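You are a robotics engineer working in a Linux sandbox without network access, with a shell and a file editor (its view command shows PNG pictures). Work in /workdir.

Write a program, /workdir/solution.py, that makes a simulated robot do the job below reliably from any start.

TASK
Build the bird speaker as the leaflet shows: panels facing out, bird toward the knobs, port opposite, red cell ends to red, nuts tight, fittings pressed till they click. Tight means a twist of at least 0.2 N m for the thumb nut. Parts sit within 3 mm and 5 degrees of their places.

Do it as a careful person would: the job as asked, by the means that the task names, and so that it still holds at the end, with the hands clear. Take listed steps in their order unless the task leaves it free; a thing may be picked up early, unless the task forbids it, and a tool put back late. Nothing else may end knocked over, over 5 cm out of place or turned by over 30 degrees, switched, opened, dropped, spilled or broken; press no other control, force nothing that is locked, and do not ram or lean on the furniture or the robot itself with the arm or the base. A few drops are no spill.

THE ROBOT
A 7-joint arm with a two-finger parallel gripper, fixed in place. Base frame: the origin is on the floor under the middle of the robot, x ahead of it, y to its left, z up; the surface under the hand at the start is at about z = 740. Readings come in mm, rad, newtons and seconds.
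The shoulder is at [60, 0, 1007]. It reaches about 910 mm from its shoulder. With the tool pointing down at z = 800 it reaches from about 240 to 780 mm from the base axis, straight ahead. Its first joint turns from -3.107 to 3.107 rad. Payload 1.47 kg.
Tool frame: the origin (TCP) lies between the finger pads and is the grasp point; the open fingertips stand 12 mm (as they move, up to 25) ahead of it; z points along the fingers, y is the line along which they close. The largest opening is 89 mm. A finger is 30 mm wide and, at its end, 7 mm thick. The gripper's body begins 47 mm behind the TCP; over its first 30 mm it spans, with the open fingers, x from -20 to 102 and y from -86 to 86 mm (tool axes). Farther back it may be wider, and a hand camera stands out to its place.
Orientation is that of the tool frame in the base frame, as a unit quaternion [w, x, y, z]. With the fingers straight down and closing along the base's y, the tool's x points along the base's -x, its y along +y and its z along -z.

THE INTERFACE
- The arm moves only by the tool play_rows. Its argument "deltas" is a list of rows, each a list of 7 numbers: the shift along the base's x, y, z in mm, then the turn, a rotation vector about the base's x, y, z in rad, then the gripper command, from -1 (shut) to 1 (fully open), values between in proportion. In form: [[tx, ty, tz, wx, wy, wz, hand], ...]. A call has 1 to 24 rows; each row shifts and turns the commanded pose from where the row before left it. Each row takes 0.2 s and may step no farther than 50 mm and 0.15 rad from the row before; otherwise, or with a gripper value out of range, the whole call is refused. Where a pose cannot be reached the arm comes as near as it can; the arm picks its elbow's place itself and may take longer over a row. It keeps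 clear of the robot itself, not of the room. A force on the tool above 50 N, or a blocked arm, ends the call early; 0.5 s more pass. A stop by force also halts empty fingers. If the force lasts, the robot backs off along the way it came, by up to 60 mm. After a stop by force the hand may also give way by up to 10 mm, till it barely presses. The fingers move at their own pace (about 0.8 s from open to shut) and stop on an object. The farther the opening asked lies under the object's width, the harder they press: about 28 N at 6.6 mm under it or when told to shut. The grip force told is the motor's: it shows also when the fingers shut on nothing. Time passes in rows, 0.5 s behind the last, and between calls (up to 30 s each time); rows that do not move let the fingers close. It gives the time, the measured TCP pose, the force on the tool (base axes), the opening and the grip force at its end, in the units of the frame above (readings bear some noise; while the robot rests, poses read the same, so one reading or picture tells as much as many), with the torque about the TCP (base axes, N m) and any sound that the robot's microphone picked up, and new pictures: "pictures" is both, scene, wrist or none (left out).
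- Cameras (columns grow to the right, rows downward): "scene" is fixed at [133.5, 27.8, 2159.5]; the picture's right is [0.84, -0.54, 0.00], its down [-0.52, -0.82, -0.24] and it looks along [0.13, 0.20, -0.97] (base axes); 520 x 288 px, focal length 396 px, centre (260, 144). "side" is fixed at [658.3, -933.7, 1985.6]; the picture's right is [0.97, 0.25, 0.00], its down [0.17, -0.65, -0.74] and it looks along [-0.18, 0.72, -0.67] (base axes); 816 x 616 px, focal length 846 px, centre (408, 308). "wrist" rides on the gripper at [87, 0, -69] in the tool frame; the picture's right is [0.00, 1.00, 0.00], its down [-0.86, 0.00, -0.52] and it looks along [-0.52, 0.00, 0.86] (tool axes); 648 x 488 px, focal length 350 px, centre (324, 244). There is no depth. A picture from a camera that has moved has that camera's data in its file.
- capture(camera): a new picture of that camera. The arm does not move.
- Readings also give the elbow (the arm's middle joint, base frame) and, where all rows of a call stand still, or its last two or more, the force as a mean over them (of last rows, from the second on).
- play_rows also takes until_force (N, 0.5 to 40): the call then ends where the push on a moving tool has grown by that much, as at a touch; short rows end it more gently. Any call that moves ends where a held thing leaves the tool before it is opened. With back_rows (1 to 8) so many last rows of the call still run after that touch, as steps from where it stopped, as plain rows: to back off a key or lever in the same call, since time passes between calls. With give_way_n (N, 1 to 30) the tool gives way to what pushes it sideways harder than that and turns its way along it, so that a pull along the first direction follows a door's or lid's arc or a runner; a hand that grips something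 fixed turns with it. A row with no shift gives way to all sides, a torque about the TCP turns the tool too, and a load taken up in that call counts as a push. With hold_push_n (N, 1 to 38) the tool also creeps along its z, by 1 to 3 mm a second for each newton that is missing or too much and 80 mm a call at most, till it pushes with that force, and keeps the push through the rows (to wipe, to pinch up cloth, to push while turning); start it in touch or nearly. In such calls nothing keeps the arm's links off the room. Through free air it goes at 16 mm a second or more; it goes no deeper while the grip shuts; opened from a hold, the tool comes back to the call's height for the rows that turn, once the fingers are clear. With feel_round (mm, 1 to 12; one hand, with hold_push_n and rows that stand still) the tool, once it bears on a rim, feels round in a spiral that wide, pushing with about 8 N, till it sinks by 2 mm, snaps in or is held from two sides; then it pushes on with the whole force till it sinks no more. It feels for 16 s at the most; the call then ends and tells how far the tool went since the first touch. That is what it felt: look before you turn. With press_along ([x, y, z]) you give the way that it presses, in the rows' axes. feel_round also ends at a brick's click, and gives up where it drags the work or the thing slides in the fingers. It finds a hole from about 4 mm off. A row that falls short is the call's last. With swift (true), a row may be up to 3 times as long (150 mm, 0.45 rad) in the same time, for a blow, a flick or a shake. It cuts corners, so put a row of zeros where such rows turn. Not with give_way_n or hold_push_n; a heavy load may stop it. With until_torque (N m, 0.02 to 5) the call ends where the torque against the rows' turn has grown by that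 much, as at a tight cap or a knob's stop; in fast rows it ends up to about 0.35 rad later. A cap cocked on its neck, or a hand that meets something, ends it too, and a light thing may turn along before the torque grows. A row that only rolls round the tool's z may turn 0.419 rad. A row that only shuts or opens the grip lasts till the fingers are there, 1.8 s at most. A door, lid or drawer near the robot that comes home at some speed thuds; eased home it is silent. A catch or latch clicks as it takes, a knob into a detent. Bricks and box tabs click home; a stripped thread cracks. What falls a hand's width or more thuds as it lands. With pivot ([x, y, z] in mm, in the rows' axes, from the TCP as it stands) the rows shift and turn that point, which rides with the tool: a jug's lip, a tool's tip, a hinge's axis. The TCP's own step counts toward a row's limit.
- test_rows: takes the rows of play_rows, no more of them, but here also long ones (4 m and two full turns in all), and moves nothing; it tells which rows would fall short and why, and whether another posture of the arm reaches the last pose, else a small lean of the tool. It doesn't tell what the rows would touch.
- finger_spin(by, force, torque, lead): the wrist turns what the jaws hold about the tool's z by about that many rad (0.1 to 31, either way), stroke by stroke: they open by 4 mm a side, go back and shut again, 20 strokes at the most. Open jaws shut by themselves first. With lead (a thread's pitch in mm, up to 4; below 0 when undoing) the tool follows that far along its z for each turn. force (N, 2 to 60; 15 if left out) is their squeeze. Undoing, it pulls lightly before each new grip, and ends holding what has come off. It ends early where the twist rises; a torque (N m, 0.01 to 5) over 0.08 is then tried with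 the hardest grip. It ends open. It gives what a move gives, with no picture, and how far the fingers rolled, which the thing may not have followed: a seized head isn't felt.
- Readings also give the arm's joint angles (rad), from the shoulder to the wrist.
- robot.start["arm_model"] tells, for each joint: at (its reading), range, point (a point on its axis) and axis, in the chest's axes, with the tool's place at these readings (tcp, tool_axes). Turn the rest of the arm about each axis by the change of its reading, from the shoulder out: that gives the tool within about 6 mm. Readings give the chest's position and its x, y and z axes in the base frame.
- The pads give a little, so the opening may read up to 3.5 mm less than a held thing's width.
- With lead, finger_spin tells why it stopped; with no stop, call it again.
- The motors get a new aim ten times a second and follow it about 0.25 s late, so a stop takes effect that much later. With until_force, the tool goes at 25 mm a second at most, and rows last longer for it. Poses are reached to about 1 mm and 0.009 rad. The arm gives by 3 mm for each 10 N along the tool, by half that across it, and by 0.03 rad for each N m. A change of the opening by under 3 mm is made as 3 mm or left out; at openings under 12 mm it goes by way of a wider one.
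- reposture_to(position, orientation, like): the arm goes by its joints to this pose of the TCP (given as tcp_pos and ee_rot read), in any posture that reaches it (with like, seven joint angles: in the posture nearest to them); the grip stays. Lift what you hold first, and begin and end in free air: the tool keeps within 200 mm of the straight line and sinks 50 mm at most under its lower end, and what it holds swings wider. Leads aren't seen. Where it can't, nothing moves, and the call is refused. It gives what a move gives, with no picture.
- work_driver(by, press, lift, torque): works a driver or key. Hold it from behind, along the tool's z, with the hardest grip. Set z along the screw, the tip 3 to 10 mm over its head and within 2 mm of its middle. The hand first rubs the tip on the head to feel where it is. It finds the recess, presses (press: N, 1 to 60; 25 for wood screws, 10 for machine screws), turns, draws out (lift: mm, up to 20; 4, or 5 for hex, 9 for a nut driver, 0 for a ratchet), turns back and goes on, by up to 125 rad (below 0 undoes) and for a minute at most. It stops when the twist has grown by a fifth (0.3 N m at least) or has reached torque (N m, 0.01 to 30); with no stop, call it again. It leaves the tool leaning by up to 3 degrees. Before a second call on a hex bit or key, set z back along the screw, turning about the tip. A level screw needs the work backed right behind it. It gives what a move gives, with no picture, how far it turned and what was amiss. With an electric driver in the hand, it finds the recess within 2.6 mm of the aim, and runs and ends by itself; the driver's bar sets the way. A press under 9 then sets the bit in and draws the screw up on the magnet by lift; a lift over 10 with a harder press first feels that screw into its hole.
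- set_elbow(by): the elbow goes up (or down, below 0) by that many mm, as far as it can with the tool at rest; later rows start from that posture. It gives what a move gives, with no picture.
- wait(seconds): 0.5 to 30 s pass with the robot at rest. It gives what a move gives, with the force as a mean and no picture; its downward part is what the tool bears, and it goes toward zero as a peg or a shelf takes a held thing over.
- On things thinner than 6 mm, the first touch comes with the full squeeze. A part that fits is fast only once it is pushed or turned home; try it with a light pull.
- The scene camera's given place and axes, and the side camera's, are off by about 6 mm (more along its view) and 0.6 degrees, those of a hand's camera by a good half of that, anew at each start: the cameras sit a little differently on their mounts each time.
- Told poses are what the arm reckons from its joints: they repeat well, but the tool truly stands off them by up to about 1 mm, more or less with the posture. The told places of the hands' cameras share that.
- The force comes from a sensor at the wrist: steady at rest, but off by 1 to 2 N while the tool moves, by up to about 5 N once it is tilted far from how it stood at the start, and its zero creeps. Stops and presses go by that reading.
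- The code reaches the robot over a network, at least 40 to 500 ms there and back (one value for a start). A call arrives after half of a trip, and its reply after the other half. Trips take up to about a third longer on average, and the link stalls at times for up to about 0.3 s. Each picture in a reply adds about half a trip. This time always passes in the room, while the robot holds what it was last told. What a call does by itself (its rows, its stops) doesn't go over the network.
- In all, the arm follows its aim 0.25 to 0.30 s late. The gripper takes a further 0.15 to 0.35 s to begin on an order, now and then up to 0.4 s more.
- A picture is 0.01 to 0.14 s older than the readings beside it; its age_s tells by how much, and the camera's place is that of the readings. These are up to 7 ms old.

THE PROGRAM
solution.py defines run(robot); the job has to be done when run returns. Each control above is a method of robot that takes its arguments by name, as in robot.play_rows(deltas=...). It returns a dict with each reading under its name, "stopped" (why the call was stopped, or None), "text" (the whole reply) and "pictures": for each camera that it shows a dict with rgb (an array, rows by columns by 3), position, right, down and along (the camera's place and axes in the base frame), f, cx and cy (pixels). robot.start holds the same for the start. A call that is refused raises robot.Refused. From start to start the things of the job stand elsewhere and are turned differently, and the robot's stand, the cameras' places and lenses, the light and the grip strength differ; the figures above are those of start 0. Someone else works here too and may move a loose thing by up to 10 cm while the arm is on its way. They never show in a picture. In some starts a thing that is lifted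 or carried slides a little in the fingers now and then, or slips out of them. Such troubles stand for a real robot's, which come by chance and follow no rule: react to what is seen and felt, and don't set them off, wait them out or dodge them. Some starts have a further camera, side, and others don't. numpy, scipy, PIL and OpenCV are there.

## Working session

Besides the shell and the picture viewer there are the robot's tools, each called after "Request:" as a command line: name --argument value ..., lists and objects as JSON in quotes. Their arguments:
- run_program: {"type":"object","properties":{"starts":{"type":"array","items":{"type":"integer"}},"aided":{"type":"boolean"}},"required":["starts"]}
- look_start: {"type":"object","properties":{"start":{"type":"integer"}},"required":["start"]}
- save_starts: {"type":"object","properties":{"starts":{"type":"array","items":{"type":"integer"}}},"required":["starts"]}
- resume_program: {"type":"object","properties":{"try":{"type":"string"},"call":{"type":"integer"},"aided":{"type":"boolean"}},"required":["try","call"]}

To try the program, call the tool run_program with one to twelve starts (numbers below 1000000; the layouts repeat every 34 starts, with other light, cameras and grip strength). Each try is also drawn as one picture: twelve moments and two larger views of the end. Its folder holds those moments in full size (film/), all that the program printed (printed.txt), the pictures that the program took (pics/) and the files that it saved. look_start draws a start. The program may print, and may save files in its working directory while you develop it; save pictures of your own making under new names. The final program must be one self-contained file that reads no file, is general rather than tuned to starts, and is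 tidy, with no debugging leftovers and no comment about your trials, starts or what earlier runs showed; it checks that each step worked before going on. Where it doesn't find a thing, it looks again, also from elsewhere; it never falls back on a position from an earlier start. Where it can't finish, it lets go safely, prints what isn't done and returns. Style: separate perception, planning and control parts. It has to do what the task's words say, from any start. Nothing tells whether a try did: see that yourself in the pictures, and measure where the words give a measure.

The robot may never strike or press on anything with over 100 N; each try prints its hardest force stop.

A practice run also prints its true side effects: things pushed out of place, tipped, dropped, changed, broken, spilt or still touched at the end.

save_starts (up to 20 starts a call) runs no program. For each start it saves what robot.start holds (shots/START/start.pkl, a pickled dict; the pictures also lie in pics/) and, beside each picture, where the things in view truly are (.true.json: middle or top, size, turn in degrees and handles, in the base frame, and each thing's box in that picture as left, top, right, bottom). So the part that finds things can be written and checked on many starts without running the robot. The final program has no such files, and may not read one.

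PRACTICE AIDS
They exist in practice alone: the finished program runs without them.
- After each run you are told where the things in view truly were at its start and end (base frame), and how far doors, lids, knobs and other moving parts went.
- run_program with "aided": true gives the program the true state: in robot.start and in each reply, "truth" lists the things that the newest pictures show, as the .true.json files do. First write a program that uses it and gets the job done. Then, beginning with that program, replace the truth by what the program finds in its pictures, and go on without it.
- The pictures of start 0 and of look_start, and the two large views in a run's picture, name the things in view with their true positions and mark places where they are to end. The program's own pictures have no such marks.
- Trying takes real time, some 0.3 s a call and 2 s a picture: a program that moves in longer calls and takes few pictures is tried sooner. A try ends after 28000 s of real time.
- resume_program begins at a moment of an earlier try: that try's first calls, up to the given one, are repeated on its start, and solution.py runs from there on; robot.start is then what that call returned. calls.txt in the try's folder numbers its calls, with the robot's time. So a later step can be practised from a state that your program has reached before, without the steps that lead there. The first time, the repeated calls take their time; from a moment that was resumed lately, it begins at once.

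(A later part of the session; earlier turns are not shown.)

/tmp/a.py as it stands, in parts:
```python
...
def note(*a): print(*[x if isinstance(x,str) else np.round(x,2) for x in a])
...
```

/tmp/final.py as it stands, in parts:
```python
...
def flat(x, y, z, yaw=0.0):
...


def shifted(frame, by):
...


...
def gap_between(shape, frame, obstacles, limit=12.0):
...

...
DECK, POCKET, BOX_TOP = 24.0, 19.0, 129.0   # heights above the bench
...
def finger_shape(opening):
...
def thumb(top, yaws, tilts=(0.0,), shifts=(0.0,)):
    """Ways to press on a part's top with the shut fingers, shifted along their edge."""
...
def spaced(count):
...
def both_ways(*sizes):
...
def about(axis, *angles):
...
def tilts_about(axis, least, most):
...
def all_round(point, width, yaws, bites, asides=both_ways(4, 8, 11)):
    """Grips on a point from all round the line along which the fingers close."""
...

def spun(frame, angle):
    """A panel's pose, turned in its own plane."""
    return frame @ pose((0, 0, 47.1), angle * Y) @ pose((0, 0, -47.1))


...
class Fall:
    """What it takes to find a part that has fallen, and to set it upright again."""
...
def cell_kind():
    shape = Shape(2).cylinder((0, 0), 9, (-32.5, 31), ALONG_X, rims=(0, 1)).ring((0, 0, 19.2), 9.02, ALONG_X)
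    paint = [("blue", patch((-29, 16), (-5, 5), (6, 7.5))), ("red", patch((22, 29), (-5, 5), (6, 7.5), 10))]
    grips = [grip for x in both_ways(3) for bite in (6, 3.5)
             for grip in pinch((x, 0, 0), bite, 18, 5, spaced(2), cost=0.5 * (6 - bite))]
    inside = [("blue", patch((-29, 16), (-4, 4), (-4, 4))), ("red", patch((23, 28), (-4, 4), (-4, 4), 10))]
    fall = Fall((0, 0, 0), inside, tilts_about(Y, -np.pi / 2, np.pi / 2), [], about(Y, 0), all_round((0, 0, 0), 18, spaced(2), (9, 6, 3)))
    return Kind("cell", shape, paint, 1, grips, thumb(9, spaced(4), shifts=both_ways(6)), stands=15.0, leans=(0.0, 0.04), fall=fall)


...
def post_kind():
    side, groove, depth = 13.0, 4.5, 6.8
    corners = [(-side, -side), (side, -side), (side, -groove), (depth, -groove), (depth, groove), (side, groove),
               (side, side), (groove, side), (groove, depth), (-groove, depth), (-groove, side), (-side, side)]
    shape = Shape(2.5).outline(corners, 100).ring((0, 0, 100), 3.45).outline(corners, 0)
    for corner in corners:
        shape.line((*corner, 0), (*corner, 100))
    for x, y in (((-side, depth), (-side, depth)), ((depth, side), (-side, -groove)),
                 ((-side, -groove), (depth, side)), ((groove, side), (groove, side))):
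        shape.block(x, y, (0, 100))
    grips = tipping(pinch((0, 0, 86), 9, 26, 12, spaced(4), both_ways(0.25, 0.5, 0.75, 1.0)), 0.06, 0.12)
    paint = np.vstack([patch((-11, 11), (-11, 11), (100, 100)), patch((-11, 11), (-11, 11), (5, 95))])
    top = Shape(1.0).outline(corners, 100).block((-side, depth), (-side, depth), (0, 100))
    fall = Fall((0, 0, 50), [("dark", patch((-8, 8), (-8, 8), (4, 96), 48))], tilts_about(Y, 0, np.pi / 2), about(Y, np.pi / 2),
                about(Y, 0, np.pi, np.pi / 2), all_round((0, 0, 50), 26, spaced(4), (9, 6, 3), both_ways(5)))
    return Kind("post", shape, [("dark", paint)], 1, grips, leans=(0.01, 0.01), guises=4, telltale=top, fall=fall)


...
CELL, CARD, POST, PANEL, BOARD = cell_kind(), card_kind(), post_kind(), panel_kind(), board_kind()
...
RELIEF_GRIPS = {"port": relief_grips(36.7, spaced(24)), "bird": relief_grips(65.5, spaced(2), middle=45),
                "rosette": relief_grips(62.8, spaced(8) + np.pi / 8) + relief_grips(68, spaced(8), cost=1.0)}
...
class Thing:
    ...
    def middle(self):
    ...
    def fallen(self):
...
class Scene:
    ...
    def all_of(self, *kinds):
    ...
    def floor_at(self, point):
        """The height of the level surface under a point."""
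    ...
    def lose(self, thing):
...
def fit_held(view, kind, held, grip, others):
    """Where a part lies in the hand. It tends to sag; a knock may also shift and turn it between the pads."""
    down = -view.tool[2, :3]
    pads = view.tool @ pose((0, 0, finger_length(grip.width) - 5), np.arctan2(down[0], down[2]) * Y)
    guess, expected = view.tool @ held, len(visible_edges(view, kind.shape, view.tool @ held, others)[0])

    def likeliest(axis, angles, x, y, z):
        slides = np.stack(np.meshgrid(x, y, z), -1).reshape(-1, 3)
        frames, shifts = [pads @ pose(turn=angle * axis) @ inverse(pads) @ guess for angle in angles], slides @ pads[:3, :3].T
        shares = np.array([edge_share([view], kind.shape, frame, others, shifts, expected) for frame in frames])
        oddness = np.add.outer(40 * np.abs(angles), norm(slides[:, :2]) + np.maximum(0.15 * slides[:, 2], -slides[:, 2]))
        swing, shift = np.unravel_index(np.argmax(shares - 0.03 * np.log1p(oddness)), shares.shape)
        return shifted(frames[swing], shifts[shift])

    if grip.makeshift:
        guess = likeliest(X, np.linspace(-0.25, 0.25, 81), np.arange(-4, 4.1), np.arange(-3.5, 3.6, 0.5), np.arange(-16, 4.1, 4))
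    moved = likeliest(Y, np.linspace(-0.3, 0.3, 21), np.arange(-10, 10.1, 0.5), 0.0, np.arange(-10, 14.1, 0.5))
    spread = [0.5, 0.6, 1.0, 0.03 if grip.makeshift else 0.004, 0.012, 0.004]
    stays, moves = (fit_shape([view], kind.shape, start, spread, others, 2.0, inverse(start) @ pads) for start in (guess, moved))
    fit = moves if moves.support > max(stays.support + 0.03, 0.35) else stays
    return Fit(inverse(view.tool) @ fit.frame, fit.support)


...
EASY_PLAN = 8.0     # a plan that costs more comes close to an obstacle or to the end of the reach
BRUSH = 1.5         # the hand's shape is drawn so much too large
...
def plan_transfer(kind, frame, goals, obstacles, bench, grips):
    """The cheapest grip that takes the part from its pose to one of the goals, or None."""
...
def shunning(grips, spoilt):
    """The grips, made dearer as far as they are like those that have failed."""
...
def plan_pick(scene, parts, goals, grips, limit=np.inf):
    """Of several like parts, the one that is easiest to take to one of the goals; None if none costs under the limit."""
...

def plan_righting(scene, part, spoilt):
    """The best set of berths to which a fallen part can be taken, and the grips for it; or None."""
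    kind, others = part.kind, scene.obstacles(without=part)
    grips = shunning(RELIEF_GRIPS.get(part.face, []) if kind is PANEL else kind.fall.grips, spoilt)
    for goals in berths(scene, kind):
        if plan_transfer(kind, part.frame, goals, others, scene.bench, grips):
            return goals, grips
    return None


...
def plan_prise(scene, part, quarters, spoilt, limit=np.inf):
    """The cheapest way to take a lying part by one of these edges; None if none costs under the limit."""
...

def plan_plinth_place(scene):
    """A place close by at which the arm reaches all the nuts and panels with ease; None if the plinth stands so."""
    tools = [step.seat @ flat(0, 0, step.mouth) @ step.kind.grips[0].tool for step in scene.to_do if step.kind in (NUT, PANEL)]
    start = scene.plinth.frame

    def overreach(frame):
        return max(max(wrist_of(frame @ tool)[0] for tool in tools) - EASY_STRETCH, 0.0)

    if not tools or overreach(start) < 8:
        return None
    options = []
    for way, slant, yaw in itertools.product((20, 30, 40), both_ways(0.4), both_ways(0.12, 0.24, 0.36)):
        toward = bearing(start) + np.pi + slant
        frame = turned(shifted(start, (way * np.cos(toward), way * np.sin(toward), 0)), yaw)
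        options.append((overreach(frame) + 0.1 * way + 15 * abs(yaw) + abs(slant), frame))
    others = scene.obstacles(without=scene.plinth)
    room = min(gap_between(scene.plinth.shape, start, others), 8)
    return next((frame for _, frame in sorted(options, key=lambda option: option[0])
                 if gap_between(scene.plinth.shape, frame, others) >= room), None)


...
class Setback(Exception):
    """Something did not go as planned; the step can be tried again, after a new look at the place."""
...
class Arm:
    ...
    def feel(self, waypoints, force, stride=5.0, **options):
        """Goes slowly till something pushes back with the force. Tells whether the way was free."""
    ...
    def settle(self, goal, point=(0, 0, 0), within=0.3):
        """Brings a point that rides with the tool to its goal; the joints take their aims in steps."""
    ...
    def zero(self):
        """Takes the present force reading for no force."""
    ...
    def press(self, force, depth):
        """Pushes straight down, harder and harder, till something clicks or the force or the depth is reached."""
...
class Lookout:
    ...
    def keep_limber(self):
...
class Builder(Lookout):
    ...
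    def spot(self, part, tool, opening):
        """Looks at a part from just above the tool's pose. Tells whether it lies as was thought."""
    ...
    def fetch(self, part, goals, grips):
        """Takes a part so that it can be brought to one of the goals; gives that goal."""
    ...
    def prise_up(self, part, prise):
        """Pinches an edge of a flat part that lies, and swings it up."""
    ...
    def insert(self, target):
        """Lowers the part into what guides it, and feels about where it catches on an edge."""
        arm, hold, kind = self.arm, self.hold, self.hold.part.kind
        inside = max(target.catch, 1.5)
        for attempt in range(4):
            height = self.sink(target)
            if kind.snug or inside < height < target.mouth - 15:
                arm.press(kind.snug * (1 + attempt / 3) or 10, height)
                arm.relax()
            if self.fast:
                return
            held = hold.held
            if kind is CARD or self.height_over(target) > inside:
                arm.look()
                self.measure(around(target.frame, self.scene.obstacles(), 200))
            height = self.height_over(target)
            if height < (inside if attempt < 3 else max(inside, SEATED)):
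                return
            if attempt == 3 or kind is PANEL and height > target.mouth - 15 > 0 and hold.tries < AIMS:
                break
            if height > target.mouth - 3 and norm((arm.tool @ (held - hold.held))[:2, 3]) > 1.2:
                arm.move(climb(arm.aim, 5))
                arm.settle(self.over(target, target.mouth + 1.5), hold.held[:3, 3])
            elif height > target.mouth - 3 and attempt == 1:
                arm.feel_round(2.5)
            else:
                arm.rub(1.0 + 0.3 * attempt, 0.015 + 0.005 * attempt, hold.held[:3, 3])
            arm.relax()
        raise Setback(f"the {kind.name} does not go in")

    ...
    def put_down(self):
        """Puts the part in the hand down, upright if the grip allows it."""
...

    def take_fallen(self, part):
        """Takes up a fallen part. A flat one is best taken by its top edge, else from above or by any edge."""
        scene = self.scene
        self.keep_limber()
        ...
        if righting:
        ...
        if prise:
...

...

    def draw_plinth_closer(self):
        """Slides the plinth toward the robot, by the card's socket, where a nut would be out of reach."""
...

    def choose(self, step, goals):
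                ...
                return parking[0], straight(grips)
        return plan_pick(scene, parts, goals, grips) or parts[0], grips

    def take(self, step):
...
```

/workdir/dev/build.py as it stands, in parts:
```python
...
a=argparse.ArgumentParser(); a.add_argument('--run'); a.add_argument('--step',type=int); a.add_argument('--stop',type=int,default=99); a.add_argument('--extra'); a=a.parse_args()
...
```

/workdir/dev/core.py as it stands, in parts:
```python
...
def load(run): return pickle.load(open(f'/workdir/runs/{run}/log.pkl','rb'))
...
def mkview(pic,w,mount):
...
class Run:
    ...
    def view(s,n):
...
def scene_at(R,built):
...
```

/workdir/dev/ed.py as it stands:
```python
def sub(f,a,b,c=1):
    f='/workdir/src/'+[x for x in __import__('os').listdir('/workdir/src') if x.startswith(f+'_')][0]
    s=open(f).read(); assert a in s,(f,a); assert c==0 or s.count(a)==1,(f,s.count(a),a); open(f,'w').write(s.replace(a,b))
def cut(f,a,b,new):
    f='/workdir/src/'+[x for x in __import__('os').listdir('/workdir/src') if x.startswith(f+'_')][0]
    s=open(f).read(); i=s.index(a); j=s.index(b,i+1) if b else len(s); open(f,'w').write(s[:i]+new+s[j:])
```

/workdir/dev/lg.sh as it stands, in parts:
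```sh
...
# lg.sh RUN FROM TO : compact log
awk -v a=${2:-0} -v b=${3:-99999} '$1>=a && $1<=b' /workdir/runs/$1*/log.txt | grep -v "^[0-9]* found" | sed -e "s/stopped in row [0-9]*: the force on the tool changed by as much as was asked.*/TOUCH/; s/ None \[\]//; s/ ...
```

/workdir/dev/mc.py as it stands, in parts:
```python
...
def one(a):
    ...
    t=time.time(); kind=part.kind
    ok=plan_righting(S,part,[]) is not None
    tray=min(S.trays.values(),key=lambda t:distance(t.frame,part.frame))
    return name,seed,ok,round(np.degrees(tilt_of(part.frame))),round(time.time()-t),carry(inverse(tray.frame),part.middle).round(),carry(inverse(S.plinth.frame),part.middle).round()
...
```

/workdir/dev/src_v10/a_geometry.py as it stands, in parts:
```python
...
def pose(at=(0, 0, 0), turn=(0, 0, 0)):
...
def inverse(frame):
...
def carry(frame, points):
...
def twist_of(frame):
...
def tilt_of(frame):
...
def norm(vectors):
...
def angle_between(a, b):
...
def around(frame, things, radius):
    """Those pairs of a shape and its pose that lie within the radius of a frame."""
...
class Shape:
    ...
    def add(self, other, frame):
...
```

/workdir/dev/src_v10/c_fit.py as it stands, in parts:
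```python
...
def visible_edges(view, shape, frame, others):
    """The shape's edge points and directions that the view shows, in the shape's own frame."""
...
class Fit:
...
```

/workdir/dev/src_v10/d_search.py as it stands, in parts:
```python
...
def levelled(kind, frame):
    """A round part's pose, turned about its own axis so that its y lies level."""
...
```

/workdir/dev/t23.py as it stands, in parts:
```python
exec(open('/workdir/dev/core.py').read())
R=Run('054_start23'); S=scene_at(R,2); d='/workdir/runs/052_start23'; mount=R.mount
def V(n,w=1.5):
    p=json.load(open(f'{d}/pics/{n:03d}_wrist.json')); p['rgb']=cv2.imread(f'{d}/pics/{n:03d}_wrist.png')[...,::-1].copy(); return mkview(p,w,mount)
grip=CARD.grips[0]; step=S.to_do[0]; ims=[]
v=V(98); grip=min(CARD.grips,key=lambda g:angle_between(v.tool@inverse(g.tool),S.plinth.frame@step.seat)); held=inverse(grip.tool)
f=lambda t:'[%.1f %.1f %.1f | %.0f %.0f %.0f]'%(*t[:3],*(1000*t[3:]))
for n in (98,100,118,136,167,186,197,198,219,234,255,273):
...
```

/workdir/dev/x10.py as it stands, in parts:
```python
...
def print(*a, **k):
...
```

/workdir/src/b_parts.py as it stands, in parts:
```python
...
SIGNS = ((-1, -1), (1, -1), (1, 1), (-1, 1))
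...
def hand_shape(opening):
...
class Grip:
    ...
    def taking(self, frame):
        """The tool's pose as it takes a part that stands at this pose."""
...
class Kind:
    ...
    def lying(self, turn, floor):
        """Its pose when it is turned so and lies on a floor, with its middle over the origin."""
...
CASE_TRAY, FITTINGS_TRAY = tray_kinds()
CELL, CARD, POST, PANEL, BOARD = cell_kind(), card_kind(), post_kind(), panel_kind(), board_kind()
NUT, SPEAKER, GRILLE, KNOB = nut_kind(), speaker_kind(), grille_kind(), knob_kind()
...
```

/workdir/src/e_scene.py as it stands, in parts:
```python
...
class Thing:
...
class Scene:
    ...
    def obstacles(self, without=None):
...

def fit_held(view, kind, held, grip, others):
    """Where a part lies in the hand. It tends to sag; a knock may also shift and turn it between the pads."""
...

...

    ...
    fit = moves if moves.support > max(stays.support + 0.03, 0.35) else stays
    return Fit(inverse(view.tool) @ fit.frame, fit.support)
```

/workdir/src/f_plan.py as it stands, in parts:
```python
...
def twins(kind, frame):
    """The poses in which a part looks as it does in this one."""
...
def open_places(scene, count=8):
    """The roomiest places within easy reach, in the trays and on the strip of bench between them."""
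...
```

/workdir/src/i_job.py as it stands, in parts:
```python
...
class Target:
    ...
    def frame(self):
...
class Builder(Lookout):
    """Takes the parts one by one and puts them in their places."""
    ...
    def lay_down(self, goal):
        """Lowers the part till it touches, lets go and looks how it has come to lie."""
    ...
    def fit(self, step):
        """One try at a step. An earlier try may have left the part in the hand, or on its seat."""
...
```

View /workdir/v/m.png

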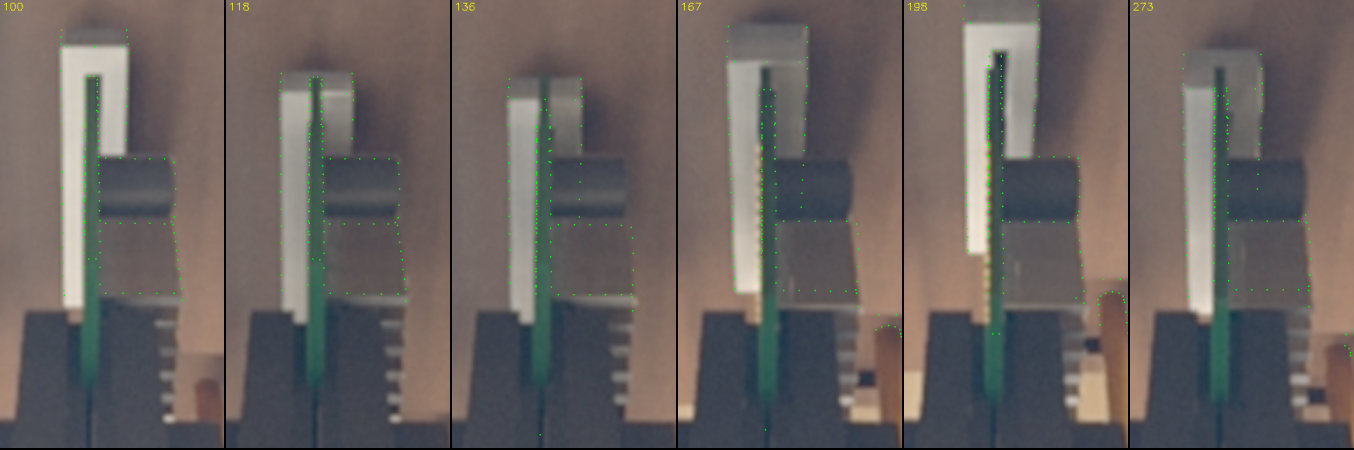

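```bash
cd /workdir; grep -n "^def fit_shape" -A42 src/c_fit.py | cut -d- -f2- ; grep -n "^def edge_share" -A18 src/*.py | cut -d- -f3-; grep -n "^def visible_edges" -A22 src/*.py | cut -d- -f3-; grep -n "^def gap_between" -A22 src/*.py | cut -d- -f3-
```

```text
168:def fit_shape(views, shape, guess, spread, others=(), reach=3.0, pivot=np.eye(4)):
    """Moves the shape till its edges lie on those in the views.

    spread tells how far the guess may be off, as a twist about the pivot, a frame on the shape."""
    frame, back = guess @ pivot, inverse(pivot)
    for turn, scale in enumerate(narrowing(reach)):
        if turn % 4 == 0:
            edges = [(view, *visible_edges(view, shape, frame @ back, others)) for view in views]
            edges = [(view, carry(back, points), tangents @ back[:3, :3].T) for view, points, tangents in edges if len(points)]
        if not edges:
            return Fit(guess, 0.0)
        equations = np.vstack([edge_equations(view, frame, points, tangents, scale) for view, points, tangents in edges])
        change = robust_step(equations, spread, twist_of(inverse(guess @ pivot) @ frame), scale)
        frame = frame @ pose(change[:3], change[3:])
    return Fit(frame @ back, np.sum(equations[:, 1] * np.exp(-0.5 * (equations[:, 0] / 0.9) ** 2)) / (len(equations) + 5))


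def fit_mount(views, shape, guess, reach):
    """Corrects the camera's mount, which the views share, by the fingertips and by a level thing in view."""
    frame, mount = guess, views[0].mount
    for scale in narrowing(reach):
        equations = []
        for view in views:
            points, tangents = visible_edges(view, shape, frame, ())
            if len(points):
                equations.append(edge_equations(view, frame, points, tangents, scale))
            fingers = edge_equations(view, view.tool, *fingertip_edges(view.opening), 2 * scale)
            equations.append(fingers * np.r_[0.5, 8, [0] * 6, [0.5] * 6])
        change = robust_step(np.vstack(equations), np.array([8, 8, 3, 1e-4, 1e-4, 0.05, 4, 4, 4, 0.015, 0.015, 0.015]),
                             np.r_[twist_of(inverse(guess) @ frame), twist_of(mount)], scale)
        frame = frame @ pose(change[:3], change[3:6])
        mount[:] = mount @ pose(change[6:9], change[9:])
    return frame
src/d_search.py:61:def edge_share(views, shape, frame, others, shifts=np.zeros((1, 3)), expected=0):
    """How well the shape's edge points, or the expected number of them, meet edges in the views; for each of the shifts."""
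    met, count = np.zeros(len(shifts)), 0
    for view in views:
        points, tangents = visible_edges(view, shape, frame, others)
        stride, count = 1 + len(points) // 150, count + len(points)
        points, tangents = points[::stride], tangents[::stride]
        right, down = edge_normals(view, frame, points, tangents)[2].T
        grain = view.lookup(view.grain, shifts[:, None] + carry(frame, points))
        met += stride * (grain[..., 0] @ (right ** 2 - down ** 2) + grain[..., 1] @ (2 * right * down))
    return met / (max(count, expected) + 5)


def edge_guesses(views, shape, frames, others, radius=12.0, step=2.0):
    """Poses near those of a series at which the shape's edges show; the best first."""
    ticks = np.arange(-radius, radius + 0.1, step)
    shifts = np.stack(np.meshgrid(ticks, ticks, [0.0]), -1).reshape(-1, 3)
    shares = np.array([edge_share(views, shape, frame, others, shifts) for frame in frames])
    best = shares.max(axis=1)
src/c_fit.py:102:def visible_edges(view, shape, frame, others):
    """The shape's edge points and directions that the view shows, in the shape's own frame."""
    eye = carry(inverse(frame), view.eye)
    points, tangents = shape.edges_from(eye)
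    rays = unit(points - eye)
    keep = ~shape.hides(eye, points, -0.15) & (norm(np.cross(rays, tangents)) > 0.25)
    keep[keep] = ~shape.hides(eye, points[keep] - 50 * rays[keep], 1.0)     # edges that merge with nearer ones
    keep[keep] = view.sees(carry(frame, points[keep]), others)
    return points[keep], tangents[keep]


def edge_normals(view, frame, points, tangents):
    pixels = view.project(carry(frame, points))
    along = unit(view.project(carry(frame, points + 0.1 * tangents)) - pixels)
    return pixels, along, along[:, ::-1] * (1, -1)


def match_edges(view, frame, points, tangents, reach):
    """Looks across each edge for a step in colour. Gives its offset in pixels and its strength, 0 to 1."""
    pixels, along, across = edge_normals(view, frame, points, tangents)
    span = np.ceil(2.2 * reach) + 1.5
    offsets = np.arange(-span, span + 0.1, 0.5)
    lines = pixels[:, None] + offsets[None, :, None] * across[:, None]
src/a_geometry.py:238:def gap_between(shape, frame, obstacles, limit=12.0):
    for other, place in obstacles:
        relative = inverse(place) @ frame
        limit = other.least_gap(carry(relative, shape.skin), limit)
        limit = shape.least_gap(carry(inverse(relative), other.skin), limit)
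    return limit
```

```bash
cd /workdir; cat > dev/t24.py <<'E'
exec(open('/workdir/dev/core.py').read())
import inspect,re
src=open('/workdir/src/e_scene.py').read(); src=src[src.index('def fit_held'):]
exec(src.replace("    return Fit(inverse(view.tool) @ fit.frame","    global LAST; LAST=(stays.support,moves.support,expected,len(visible_edges(view,kind.shape,moves.frame,others)[0]),twist_of(inverse(stays.frame)@moves.frame))\n    return Fit(inverse(view.tool) @ fit.frame"))
f=lambda t:'[%.1f %.1f %.1f | %.0f %.0f %.0f]'%(*t[:3],*(1000*t[3:]))
def go(tag,v,S,stuck):
    step=S.to_do[0]; seat=S.plinth.frame@step.seat
    grip=min(CARD.grips,key=lambda g:angle_between(v.tool@inverse(g.tool),seat))
    fit_held(v,CARD,inverse(grip.tool),grip,around(seat,S.obstacles(),200) if stuck else ())
    if norm(LAST[4][:3])>2: print(tag,stuck,'stay %.2f move %.2f n %d -> %d'%LAST[:4],f(LAST[4]))
    return 1
R=Run('054_start23'); S=scene_at(R,2); d='/workdir/runs/052_start23'
for n in (118,136,167,186):
    p=json.load(open(f'{d}/pics/{n:03d}_wrist.json')); p['rgb']=cv2.imread(f'{d}/pics/{n:03d}_wrist.png')[...,::-1].copy(); go(n,mkview(p,1.5,R.mount),S,True)
N=0
for r in sorted(glob.glob('/workdir/runs/0[45]*/log.txt')):
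    t=open(r).read(); name=r.split('/')[-2]
    if '===== 2 ' not in t or '===== 3 ' not in t or name<'041': continue
    t=t.split('===== 2 ')[1].split('===== 3 ')[0]
    if 'SETBACK' in t: continue
    R=Run(name+'/../'+name) if 0 else Run(name); 
    if not R.d.endswith(name): continue
    S=scene_at(R,2)
    for n in re.findall(r'^(\d+) held',t,re.M): N+=go(name+' '+n,R.view(int(n)),S,f'\n{n} measured' in t)
print(N)
E
python3 dev/t24.py 2>&1 | tail -50; echo; echo real slides:; for r in runs/04* runs/05*; do [ -f $r/log.txt ] && grep -E "^[0-9]+ (held|=====)" $r/log.txt | tr -d '[]|' | awk -v r=${r#runs/} '$2=="====="{k=$4" "$5; p=0; next} {d=sqrt(($4-x)^2+($6-z)^2); if(p&&(d>3||($8-a)^2>2500)) print r,$1,k,$3,"d",$4-x,$6-z,$8-a; x=$4;z=$6;a=$8;p=1}'; done | awk '{print $3,$4}' | sort | uniq -c
```

```text
Traceback (most recent call last):
  File "/workdir/dev/t24.py", line 24, in <module>
    for n in re.findall(r'^(\d+) held',t,re.M): N+=go(name+' '+n,R.view(int(n)),S,f'\n{n} measured' in t)
                                                                 ~~~~~~^^^^^^^^
  File "<string>", line 47, in view
KeyError: 72

real slides:
      1 0.61 d
      1 0.63 d
     12 amplifier card
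      8 bird panel
      1 knob t
      1 loudspeaker t
      1 post t
```

```bash
cd /workdir; python3 - <<'E'
s=open('dev/t24.py').read()
s=s.replace("def go(tag,v,S,stuck):","H=[None]\ndef go(tag,v,S,stuck):")
s=s.replace("    fit_held(v,CARD,inverse(grip.tool),grip,around(seat,S.obstacles(),200) if stuck else ())","    H[0]=fit_held(v,CARD,inverse(grip.tool) if H[0] is None else H[0],grip,around(seat,S.obstacles(),200) if stuck else ()).frame")
s=s.replace("for n in (118,136,167,186):","for n in (98,100,118,136):").replace("R.mount),S,True)","R.mount),S,n>100)")
s=s.replace("    S=scene_at(R,2)\n    for n in re.findall(r'^(\\d+) held',t,re.M): N+=","    S=scene_at(R,2); H[0]=None\n    for n in re.findall(r'^(\\d+) held',t,re.M):\n      if int(n) in R.f: N+=")
open('dev/t24.py','w').write(s)
E
python3 dev/t24.py 2>&1 | tail -30; for r in runs/04* runs/05*; do [ -f $r/log.txt ] && grep -E "^[0-9]+ (held|=====|grip)" $r/log.txt | tr -d '[]|' | awk -v r=${r#runs/} '$2=="====="{k=$4; p=0; next} $2=="grip"{p=0;next} {d=sqrt(($4-x)^2+($6-z)^2); if(p&&(d>3||($8-a)^2>2500)) print r,$1,k,$3,"d",$4-x,$6-z,$8-a; x=$4;z=$6;a=$8;p=1}'; done
```

```text
136 True stay 0.62 move 0.67 n 102 -> 90 [5.6 0.1 5.6 | 1 -301 -0]
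049_start69 76 False stay 0.67 move 0.73 n 111 -> 122 [-0.3 -0.0 -4.6 | -0 3 -0]
88
041_start14 387 amplifier 0.76 d 1.9 2.6 -89
041_start14 437 amplifier 0.77 d -0.4 5 -3
041_start14 704 amplifier 0.59 d 2.7 1.7 0
042_start14 321 post 0.74 d -0.7 3.3 -1
042_start39 293 bird 0.72 d -1.4 4.8 -89
042_start40 184 amplifier 0.71 d 5.1 0.1 -151
048_start36 125 amplifier 0.49 d -3.9 0.9 0
049_start71 322 bird 0.81 d 0.5 3.8 0
051_start111 409 bird 0.50 d -3 7.6 59
051_start111 411 bird 0.61 d -1.9 4.1 3
051_start111 427 bird 0.61 d -1.9 3.7 1
```

```bash
cd /workdir; python3 - <<'E'
exec(open('dev/ed.py').read())
sub('e','''    fit = moves if moves.support > max(stays.support + 0.03, 0.35) else stays
''','''    doubt = 0.03 + angle_between(stays.frame, moves.frame) ** 2
    fit = moves if moves.support > max(stays.support + doubt, 0.35) else stays
''')
sub('i','kind.snug * (1 + attempt / 3) or 10','kind.snug * (1 + attempt / 2) or 10')
sub('f','''def plan_righting(scene, part, spoilt):''','''def grips_on(part):
    """The grips on a part as it lies."""
    if not part.fallen:
        return part.kind.grips
    return RELIEF_GRIPS.get(part.face, []) if part.kind is PANEL else part.kind.fall.grips


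def plan_righting(scene, part, spoilt):''')
sub('f','''    kind, others = part.kind, scene.obstacles(without=part)
    grips = shunning(RELIEF_GRIPS.get(part.face, []) if kind is PANEL else kind.fall.grips, spoilt)
''','''    kind, others, grips = part.kind, scene.obstacles(without=part), shunning(grips_on(part), spoilt)
''')
sub('f','''def plan_plinth_place(scene):''','''def can_wait(scene, part, step):
    """Tells whether a step can go ahead while a fallen part stays where it is."""
    spares = [other for other in scene.all_of(step.kind) if not other.fallen and other.face in (step.face, "")]
    return scene.floor_at(part.middle) < scene.bench + DECK and (part.kind is not step.kind or bool(spares))


def plan_drag(scene, part):
    """How the shut fingertips draw a lost part the shortest way to where a grip gets at it; or None."""
    kind, others = part.kind, around(part.frame, scene.obstacles(), 520)
    crown = inverse(part.frame) @ flat(*part.middle[:2], part.top)
    thumbs = [replace(grip, tool=crown @ grip.tool) for grip in thumb(0, spaced(16), both_ways(0.25), both_ways(8))]
    room = min(gap_between(kind.shape, part.frame, others), 1.0) - 0.5
    for length, heading in itertools.product((14, 26, 38), spaced(12)):
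        way = [shifted(part.frame, step * flat(0, 0, 0, heading)[:3, 0]) for step in np.arange(2, length + 1, 4)]
        drawn = replace(part, frame=way[-1])
        if scene.floor_at(drawn.middle) != scene.floor_at(part.middle) or any(gap_between(kind.shape, at, others) < room for at in way):
            continue
        plan = plan_transfer(kind, part.frame, way[-1:], others, scene.bench, thumbs)
        if plan and (plan_transfer(kind, drawn.frame, way[-1:], others, scene.bench, grips_on(part))
                     or plan_prise(scene, drawn, range(4), [])):
            return plan
    return None


def plan_plinth_place(scene):''')
cut('i','    def take_fallen(self, part):','    def draw_plinth_closer','''    def drag_clear(self, part):
        """Sets the shut fingertips on a part that no grip gets at, and draws it away from what hems it in."""
        arm = self.arm
        self.scene.lose(part)
        plan = plan_drag(self.scene, part)
        note("drag", plan and (plan.cost, (plan.goal - part.frame)[:3, 3], part.middle))
        if plan:
            shift = (plan.goal - part.frame)[:3, 3]
            if self.spot(part, part.frame @ plan.grip.tool, 0):
                tool = part.frame @ plan.grip.tool
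                arm.settle(shifted(tool, 6 * Z), within=0.8)
                arm.zero()
                if not arm.feel([shifted(tool, -12 * Z)], 3, stride=1.5):
                    arm.press(6, 3)
                    note("drag touch", twist_of(inverse(tool) @ arm.tool), arm.force)
                    arm.feel([shifted(arm.aim, shift)], 12, stride=3)
                    note("drag end", twist_of(inverse(tool) @ arm.tool), arm.force)
        raise Setback(f"the {part.kind.name} could not be taken where it lay", part.middle)

    def take_fallen(self, part):
        """Takes up a fallen part, if a grip gets at it. A flat one is best taken by its top edge, else from above or by any edge."""
        scene = self.scene
        self.keep_limber()
        prise = plan_prise(scene, part, [0], self.spoilt, EASY_PLAN)
        righting = not prise and plan_righting(scene, part, self.spoilt)
        if righting:
            part.frame, goals, grips = righting
            self.fetch(part, goals, grips)
            return
        prise = prise or plan_prise(scene, part, range(4), self.spoilt)
        if prise:
            self.prise_up(part, prise)

    def right_fallen(self, step):
        """Puts each fallen part down upright; it may have to be taken several times on the way.

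        One that is hemmed in waits, as the tray empties. The card cannot stand: it waits for
        its step, and stays in the hand once its top edge is held."""
        scene = self.scene
        waiting = [] if step.kind is CARD else scene.all_of(CARD)
        for _ in range(8):
            parts = [part for part in scene.loose if part.fallen and part not in waiting]
            if not parts:
                return
            part = max(parts, key=lambda part: (part.kind is not CARD, part.top))
            self.take_fallen(part)
            if not self.hold and can_wait(scene, part, step):
                note("waits", part.kind.name)
                waiting.append(part)
            elif not self.hold:
                self.drag_clear(part)
            elif part.kind is CARD and self.hold.grip.makeshift:
                return
            else:
                self.put_down()

''')
sub('i','''        return plan_pick(scene, parts, goals, grips) or parts[0], grips
''','''        part = plan_pick(scene, parts, goals, grips)
        if not part and kind is CELL:
            self.drag_clear(parts[0])
        return part or parts[0], grips
''')
s=open('dev/mc.py').read()
s=s.replace("    ok=plan_righting(S,part,[]) is not None\n","""    ok=(plan_righting(S,part,[]) if part.fallen else plan_pick(S,[part],[S.plinth.frame@S.to_do[0].seat],kind.grips)) is not None
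    if not ok:
        S.lose(part); p=plan_drag(S,part); print(name,seed,'drag',p and ((p.goal-part.frame)[:3,3].round(),round(p.cost,1)),round(time.time()-t),flush=True)
""")
open('dev/mc.py','w').write(s)
E
python3 dev/final.py /tmp/f.py; python3 dev/t23.py | head -4; time timeout 500 python3 dev/mc.py 30 post cell
```

```text
undefined set()
unused {'_', '__post_init__'}
unread attrs set()
lines 2738 longest 139 over 140: 0
98 0.73 in hand [0.2 0.0 0.0 | 1 -1 -0] to seat [-0.4 -0.2 137.7 | 0 6 -0] tool [-0.5 -0.3 137.7 | -1 5 -0]
100 0.7 in hand [0.2 0.0 -0.0 | 0 -0 1] to seat [-0.6 0.6 21.1 | -1 6 -2] tool [-0.7 0.6 21.0 | -1 5 -1]
118 0.66 in hand [0.1 -0.2 -0.1 | 1 -1 1] to seat [0.1 0.1 5.5 | -2 2 4] tool [-0.0 -0.1 5.4 | -2 2 5]
136 0.62 in hand [0.1 0.0 -0.2 | -1 0 2] to seat [0.1 0.3 3.6 | 1 3 -2] tool [-0.0 0.3 3.4 | 2 3 -0]
post 1 drag (array([ -0., -14.,   0.]), np.float64(2.6)) 5
post 2 drag None 7
post 7 drag None 2
post 5 drag (array([-14.,   0.,   0.]), np.float64(0.5)) 7
post 14 drag (array([  0., -14.,   0.]), np.float64(0.2)) 5
post 17 drag (array([14.,  0.,  0.]), np.float64(0.6)) 4
post 26 drag None 10
cell 0 drag (array([  7., -12.,   0.]), np.float64(1.5)) 4
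post 27 drag (array([-19., -33.,   0.]), np.float64(8.2)) 18
cell 4 drag None 1
cell 2 drag None 3
cell 5 drag (array([ 0., 14.,  0.]), np.float64(0.6)) 1
cell 7 drag (array([ 0., 14.,  0.]), np.float64(0.5)) 1
cell 11 drag None 0
cell 10 drag (array([14.,  0.,  0.]), np.float64(0.4)) 1
cell 14 drag (array([14.,  0.,  0.]), np.float64(0.5)) 1
cell 19 drag None 1
cell 20 drag (array([-12.,   7.,   0.]), np.float64(0.2)) 1
cell 21 drag (array([ 0., 14.,  0.]), np.float64(1.5)) 2
cell 23 drag None 5
cell 24 drag None 5
cell 28 drag (array([  7., -12.,   0.]), np.float64(2.4)) 6
post 30 no plan 8 longest 18
    1 90 [-54. -62.  19.] [232. 246.  19.]
    2 90 [-15.  57.  19.] [ 298. -176.   19.]
    5 90 [ 61. -35.  19.] [-220. -137.   19.]
    7 90 [-56.  66.  18.] [-355.  -22.   19.]
    14 90 [148.  38.  13.] [159. -90.  13.]
    17 90 [153. -10.  13.] [-133.  -99.   13.]
    26 90 [44. 53. 19.] [ 247. -147.   19.]
    27 90 [ -8. -20.  18.] [ 102. -324.   19.]
cell 30 no plan 14 longest 6
    0 0 [-193.   -4.    9.] [92. 13.  9.]
    2 0 [-60. -87.  14.] [-172.  120.   15.]
    4 0 [ 74. -69.  14.] [363. -18.  15.]
    5 0 [-146.    0.    8.] [120.  -4.   9.]
    7 0 [ 63. -85.  15.] [384.  39.  15.]
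    10 0 [-227.  -13.    9.] [-100.   30.    9.]
    11 0 [-37. -58.  14.] [-240.  143.   15.]
    14 0 [-186.  -12.    8.] [-95.  -6.   9.]
    19 0 [-34. -68.  15.] [288.  17.  15.]
    20 0 [ -10. -166.    8.] [143. 319.   9.]
    21 0 [-143.    1.    8.] [131.  55.   9.]
    23 0 [ 50. -58.  14.] [-324.  166.   15.]
    24 0 [ 65. -66.  15.] [355. -20.  15.]
    28 0 [-196.  -23.    8.] [ 89. -11.   9.]
real	1m13.986s
user	2m20.671s
sys	0m0.197s
```

```bash
cd /workdir; grep -n "def least_gap" -B1 -A16 src/a_geometry.py; grep -n "def block" -A12 src/a_geometry.py; cat > dev/t25.py <<'E'
exec(open('/workdir/dev/core.py').read())
R=Run('051_start70'); S=scene_at(R,15); T=S.trays[FITTINGS_TRAY].frame; S.loose=[p for p in S.loose if p.kind is not NUT]
for kind,turn in ((NUT,1),(NUT,0),(KNOB,1),(KNOB,0),(GRILLE,1),(POST,0)):
    p=Thing(kind,levelled(kind,T@flat(-35,50 if kind is not POST else -70,6,np.pi/2*(kind is GRILLE))@kind.lying(kind.fall.rests[turn],0))); S.loose.append(p)
    r=plan_righting(S,p,[])
    if r:
        pl=plan_transfer(kind,r[0],r[1],S.obstacles(without=p),S.bench,r[2]); t=pl.grip.taking(r[0])
        print(kind.name,turn,'lowest tip over the tray floor %.1f'%(carry(t,hand_shape(round(pl.grip.width)).skin)[:,2].min()-S.bench-6),'tilt %.2f'%(np.pi-tilt_of(t)),'at goal',round(carry(pl.goal@pl.grip.tool,hand_shape(round(pl.grip.width)).skin)[:,2].min()-carry(pl.goal,kind.shape.skin)[:,2].min(),1))
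    S.loose.remove(p)
E
python3 dev/t25.py; grep -h SETBACK runs/049*/log.txt runs/05*/log.txt | cut -d' ' -f3- | sed 's/ \[.*//; s/ None//; s/row [0-9]*//' | sort | uniq -c | sort -rn | head -20
```

```text
230-
231:    def least_gap(self, points, limit):
232-        """The smallest of these distances, if it lies under the limit."""
233-        low, high = self.bounds
234-        close = points[((points > low - limit) & (points < high + limit)).all(axis=1)]
235-        return min(self.gap_to(close).min(), limit) if len(close) else limit
236-
237-
238-def gap_between(shape, frame, obstacles, limit=12.0):
239-    for other, place in obstacles:
240-        relative = inverse(place) @ frame
241-        limit = other.least_gap(carry(relative, shape.skin), limit)
242-        limit = shape.least_gap(carry(inverse(relative), other.skin), limit)
243-    return limit
244-
144:    def block(self, x, y, z, frame=np.eye(4)):
145-        """A box that hides and blocks, but adds no edges."""
146-        ticks = [np.linspace(*span, 2 + int((span[1] - span[0]) / 9)) for span in (x, y, z)]
147-        grid = np.stack(np.meshgrid(*ticks), -1).reshape(-1, 3)
148-        low, high = np.array([x, y, z], float).T
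149-        skin = grid[((grid == low) | (grid == high)).any(axis=1)]
150-        self._add_solid(np.vstack([np.eye(3), -np.eye(3)]), np.r_[high, -low], skin, frame)
151-        return self
152-
153-    def hull(self, skin):
154-        """The convex solid round some points; it adds no edges."""
155-        planes = np.unique(ConvexHull(skin).equations.round(6), axis=0)
156-        self._add_solid(planes[:, :3], -planes[:, 3], np.array(skin), np.eye(4))
thumb nut 1 lowest tip over the tray floor -2.2 tilt 0.92 at goal -8.2
thumb nut 0 lowest tip over the tray floor -0.0 tilt 0.39 at goal -7.4
knob 1 lowest tip over the tray floor -0.2 tilt 0.92 at goal -8.9
knob 0 lowest tip over the tray floor -1.8 tilt 0.39 at goal -4.9
grille 1 lowest tip over the tray floor -1.0 tilt 0.79 at goal -9.0
post 0 lowest tip over the tray floor -0.8 tilt 0.79 at goal 16.0
     38 dropped
     10 the fingers missed the panel
     10 something is in the way of the knob
      9 the fallen loudspeaker cannot be taken up
      8 the arm was stopped: stopped in : the held thing left the tool; the commanded pose is now the measured one
      4 the thumb nut is not where it was seen
      2 the panel has left the fingers
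      2 the fingers missed the loudspeaker
      2 something is in the way of the loudspeaker
      1 the loudspeaker is not where it was seen
      1 the knob is not where it was seen
      1 the grille is not where it was seen
      1 the arm does not get to its place
```

```bash
cd /workdir; python3 - <<'E'
exec(open('dev/ed.py').read())
sub('b','''def spun(frame, angle):''','''def or_tighter(grips):
    """The grips, and the same ones with the fingers coming less wide."""
    return grips + [replace(grip, room=6, cost=grip.cost + 1.5) for grip in grips]


def spun(frame, angle):''')
sub('b','''    fall = Fall((0, 0, 0), inside, tilts_about(Y, -np.pi / 2, np.pi / 2), [], about(Y, 0), all_round((0, 0, 0), 18, spaced(2), (9, 6, 3)))
''','''    anyhow = all_round((0, 0, 0), 18, spaced(2), (9, 6, 3)) + all_round((0, 0, 0), 64.3, np.pi / 2 + spaced(2), (6, 3))
    anyhow += [replace(grip, cost=grip.cost + 2) for x in (-22, 22) for grip in all_round((x, 0, 0), 18, spaced(2), (6, 3), both_ways(8))]
    fall = Fall((0, 0, 0), inside, tilts_about(Y, -np.pi / 2, np.pi / 2), [], about(Y, 0), or_tighter(anyhow))
''')
sub('b','''about(Y, 0, np.pi, np.pi / 2), all_round((0, 0, 50), 26, spaced(4), (9, 6, 3), both_ways(5)))''','''about(Y, 0, np.pi, np.pi / 2), or_tighter(all_round((0, 0, 50), 26, spaced(4), (9, 6, 3), both_ways(5))))''')
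cut('f','def grips_on(part):','def plan_righting','''def grips_on(scene, part):
    """The grips on a fallen part that keep the fingertips off the floor."""
    floor = min(scene.floor_at(part.middle), carry(part.frame, part.shape.skin)[:, 2].min()) - BRUSH
    grips = RELIEF_GRIPS.get(part.face, []) if part.kind is PANEL else part.kind.fall.grips
    return [grip for grip in grips if carry(part.frame @ grip.tool, finger_shape(round(grip.width)).skin)[:, 2].min() > floor]


''')
sub('f','shunning(grips_on(part), spoilt)','shunning(grips_on(scene, part), spoilt)')
sub('f','scene.bench, grips_on(part))','scene.bench, grips_on(scene, drawn))')
cut('f','def can_wait(','def plan_drag','''def hemmed_cells(scene, step):
    """The cells, if the step needs one and the narrow grip that its holder allows gets at none."""
    cells = scene.all_of(CELL) if step.kind is CELL else []
    return [] if plan_pick(scene, cells, [scene.plinth.frame @ step.seat], CELL.grips) else cells


def can_wait(scene, part, step):
    """Tells whether a step can go ahead while a part stays where it has fallen."""
    spares = [other for other in scene.all_of(step.kind) if not other.fallen and other.face in (step.face, "")]
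    return part.fallen and scene.floor_at(part.middle) < scene.bench + DECK and (part.kind is not step.kind or bool(spares))


''')
sub('i','''        part = plan_pick(scene, parts, goals, grips)
        if not part and kind is CELL:
            self.drag_clear(parts[0])
        return part or parts[0], grips
''','''        return plan_pick(scene, parts, goals, grips) or parts[0], grips
''')
sub('i','''if part.fallen and part not in waiting]
''','''if part.fallen and part not in waiting] or hemmed_cells(scene, step)
''')
s=open('dev/mc.py').read()
s=s.replace("    ok=(plan_righting(S,part,[]) if part.fallen else plan_pick(S,[part],[S.plinth.frame@S.to_do[0].seat],kind.grips)) is not None\n","    ok=bool(not part.fallen and plan_pick(S,[part],[S.plinth.frame@S.to_do[0].seat],kind.grips) or plan_righting(S,part,[]))\n")
open('dev/mc.py','w').write(s)
E
python3 dev/final.py /tmp/f.py;  time timeout 560 python3 dev/mc.py 30 post cell
```

```text
undefined set()
unused {'__post_init__', '_'}
unread attrs set()
lines 2748 longest 139 over 140: 0
post 1 drag (array([ -0., -14.,   0.]), np.float64(2.6)) 5
post 2 drag None 7
post 7 drag None 2
post 5 drag (array([-14.,   0.,   0.]), np.float64(0.5)) 7
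post 14 drag (array([  0., -14.,   0.]), np.float64(0.2)) 5
post 17 drag (array([14.,  0.,  0.]), np.float64(0.6)) 4
post 26 drag None 9
post 27 drag (array([-19., -33.,   0.]), np.float64(8.2)) 16
cell 11 drag None 7
post 30 no plan 8 longest 16
    1 90 [-54. -62.  19.] [232. 246.  19.]
    2 90 [-15.  57.  19.] [ 298. -176.   19.]
    5 90 [ 61. -35.  19.] [-220. -137.   19.]
    7 90 [-56.  66.  18.] [-355.  -22.   19.]
    14 90 [148.  38.  13.] [159. -90.  13.]
    17 90 [153. -10.  13.] [-133.  -99.   13.]
    26 90 [44. 53. 19.] [ 247. -147.   19.]
    27 90 [ -8. -20.  18.] [ 102. -324.   19.]
cell 30 no plan 1 longest 9
    11 0 [-37. -58.  14.] [-240.  143.   15.]
real	1m37.982s
user	3m10.110s
sys	0m0.255s
```

```bash
cd /workdir; python3 - <<'E'
exec(open('dev/ed.py').read())
sub('b','or_tighter(all_round((0, 0, 50), 26, spaced(4), (9, 6, 3), both_ways(5))))','all_round((0, 0, 50), 26, spaced(4), (9, 6, 3), both_ways(5)))')
cut('b','def or_tighter(','def spun(','')
sub('b','''    fall = Fall((0, 0, 0), inside, tilts_about(Y, -np.pi / 2, np.pi / 2), [], about(Y, 0), or_tighter(anyhow))
''','''    anyhow += [replace(grip, room=6, cost=grip.cost + 1.5) for grip in anyhow]
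    fall = Fall((0, 0, 0), inside, tilts_about(Y, -np.pi / 2, np.pi / 2), [], about(Y, 0), anyhow)
''')
E
cat > dev/x11.py <<'E'

# practice only: puts parts in awkward places
_take, _done, _block, _righting, _drag, _r = Builder.take, set(), set(), plan_righting, Builder.drag_clear, []
def plan_righting(scene, part, spoilt):
    return None if part.kind in _block else _righting(scene, part, spoilt)
def _drag_once(self, part):
    _block.discard(part.kind); _drag(self, part)
Builder.drag_clear = _drag_once
def _put(self, kind, goals, pick=lambda g: True, fallen=False):
    scene = self.scene
    for part in [p for p in scene.all_of(kind) if p.fallen == fallen]:
        part.frame = levelled(kind, part.frame)
        for frame in ([part.frame] if fallen or kind.symmetry else twins(kind, part.frame)[:12:3]):
            part.frame = frame
            grips = [g for g in grips_on(scene, part) if pick(g)]
            if plan_transfer(kind, part.frame, goals, scene.obstacles(without=part), scene.bench, grips):
                self.lay_down(self.fetch(part, goals, grips)); note("PUT", kind.name); return True
    note("NOT PUT", kind.name)
def _open(scene, kind, turn):
    P = [flat(*p[:2], scene.floor_at(p), y) @ kind.lying(turn, 1.0 if kind is POST else 6.0) for p in open_places(scene) for y in spaced(8)]
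    return [f for f in P if gap_between(kind.shape, f, scene.obstacles()) > 4]
def _awkward(self, step):
    scene, built = self.scene, 20 - len(self.scene.to_do)
    if not _r: _r.append(np.random.default_rng(int(abs(scene.plinth.frame[0, 3] * 100))))
    rng = _r[0]
    if built not in _done and not self.hold:
        _done.add(built); self.keep_limber(); tray = scene.trays[FITTINGS_TRAY].frame
        if built == 1:
            goals = ([scene.plinth.frame @ flat(a * 88, y, 10, b * np.pi / 2) for a, b in SIGNS for y in (-40, 0)] if rng.random() < 0.5 else
                     [tray @ flat(-141, y, 10, b * np.pi / 2) for b in (-1, 1) for y in (-80, -40, 0)])
            if _put(self, CELL, goals, lambda g: g.width > 60) and rng.random() < 0.5: _block.add(CELL)
        if built == 4 and _put(self, POST, _open(scene, POST, pose(turn=np.pi / 2 * Y))): _block.add(POST)
        if built in (14, 19):
            kind = step.kind
            if _put(self, kind, _open(scene, kind, pose(turn=np.pi / 2 * Y))):
                spots = [(-36.5, -61.4), (-92, 55), (-62, 40), (-108, 55), (28, 60)]
                for k in rng.permutation(len(spots)):
                    goals = [tray @ flat(*spots[k], 6, y) @ kind.lying(pose(turn=np.pi * Y), 2.0) for y in spaced(12)]
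                    if gap_between(kind.shape, goals[0], scene.obstacles()) > 0.5 and _put(self, kind, goals, fallen=True): break
    return _take(self, step)
Builder.take = _awkward
_print = print
def print(*a, **k):
    if not (a and str(a[0]).startswith(("Setback", "Not done", "The bird"))): _print(*a, **k)
E
python3 dev/build.py --extra dev/x11.py
```

```text
(no output)
```

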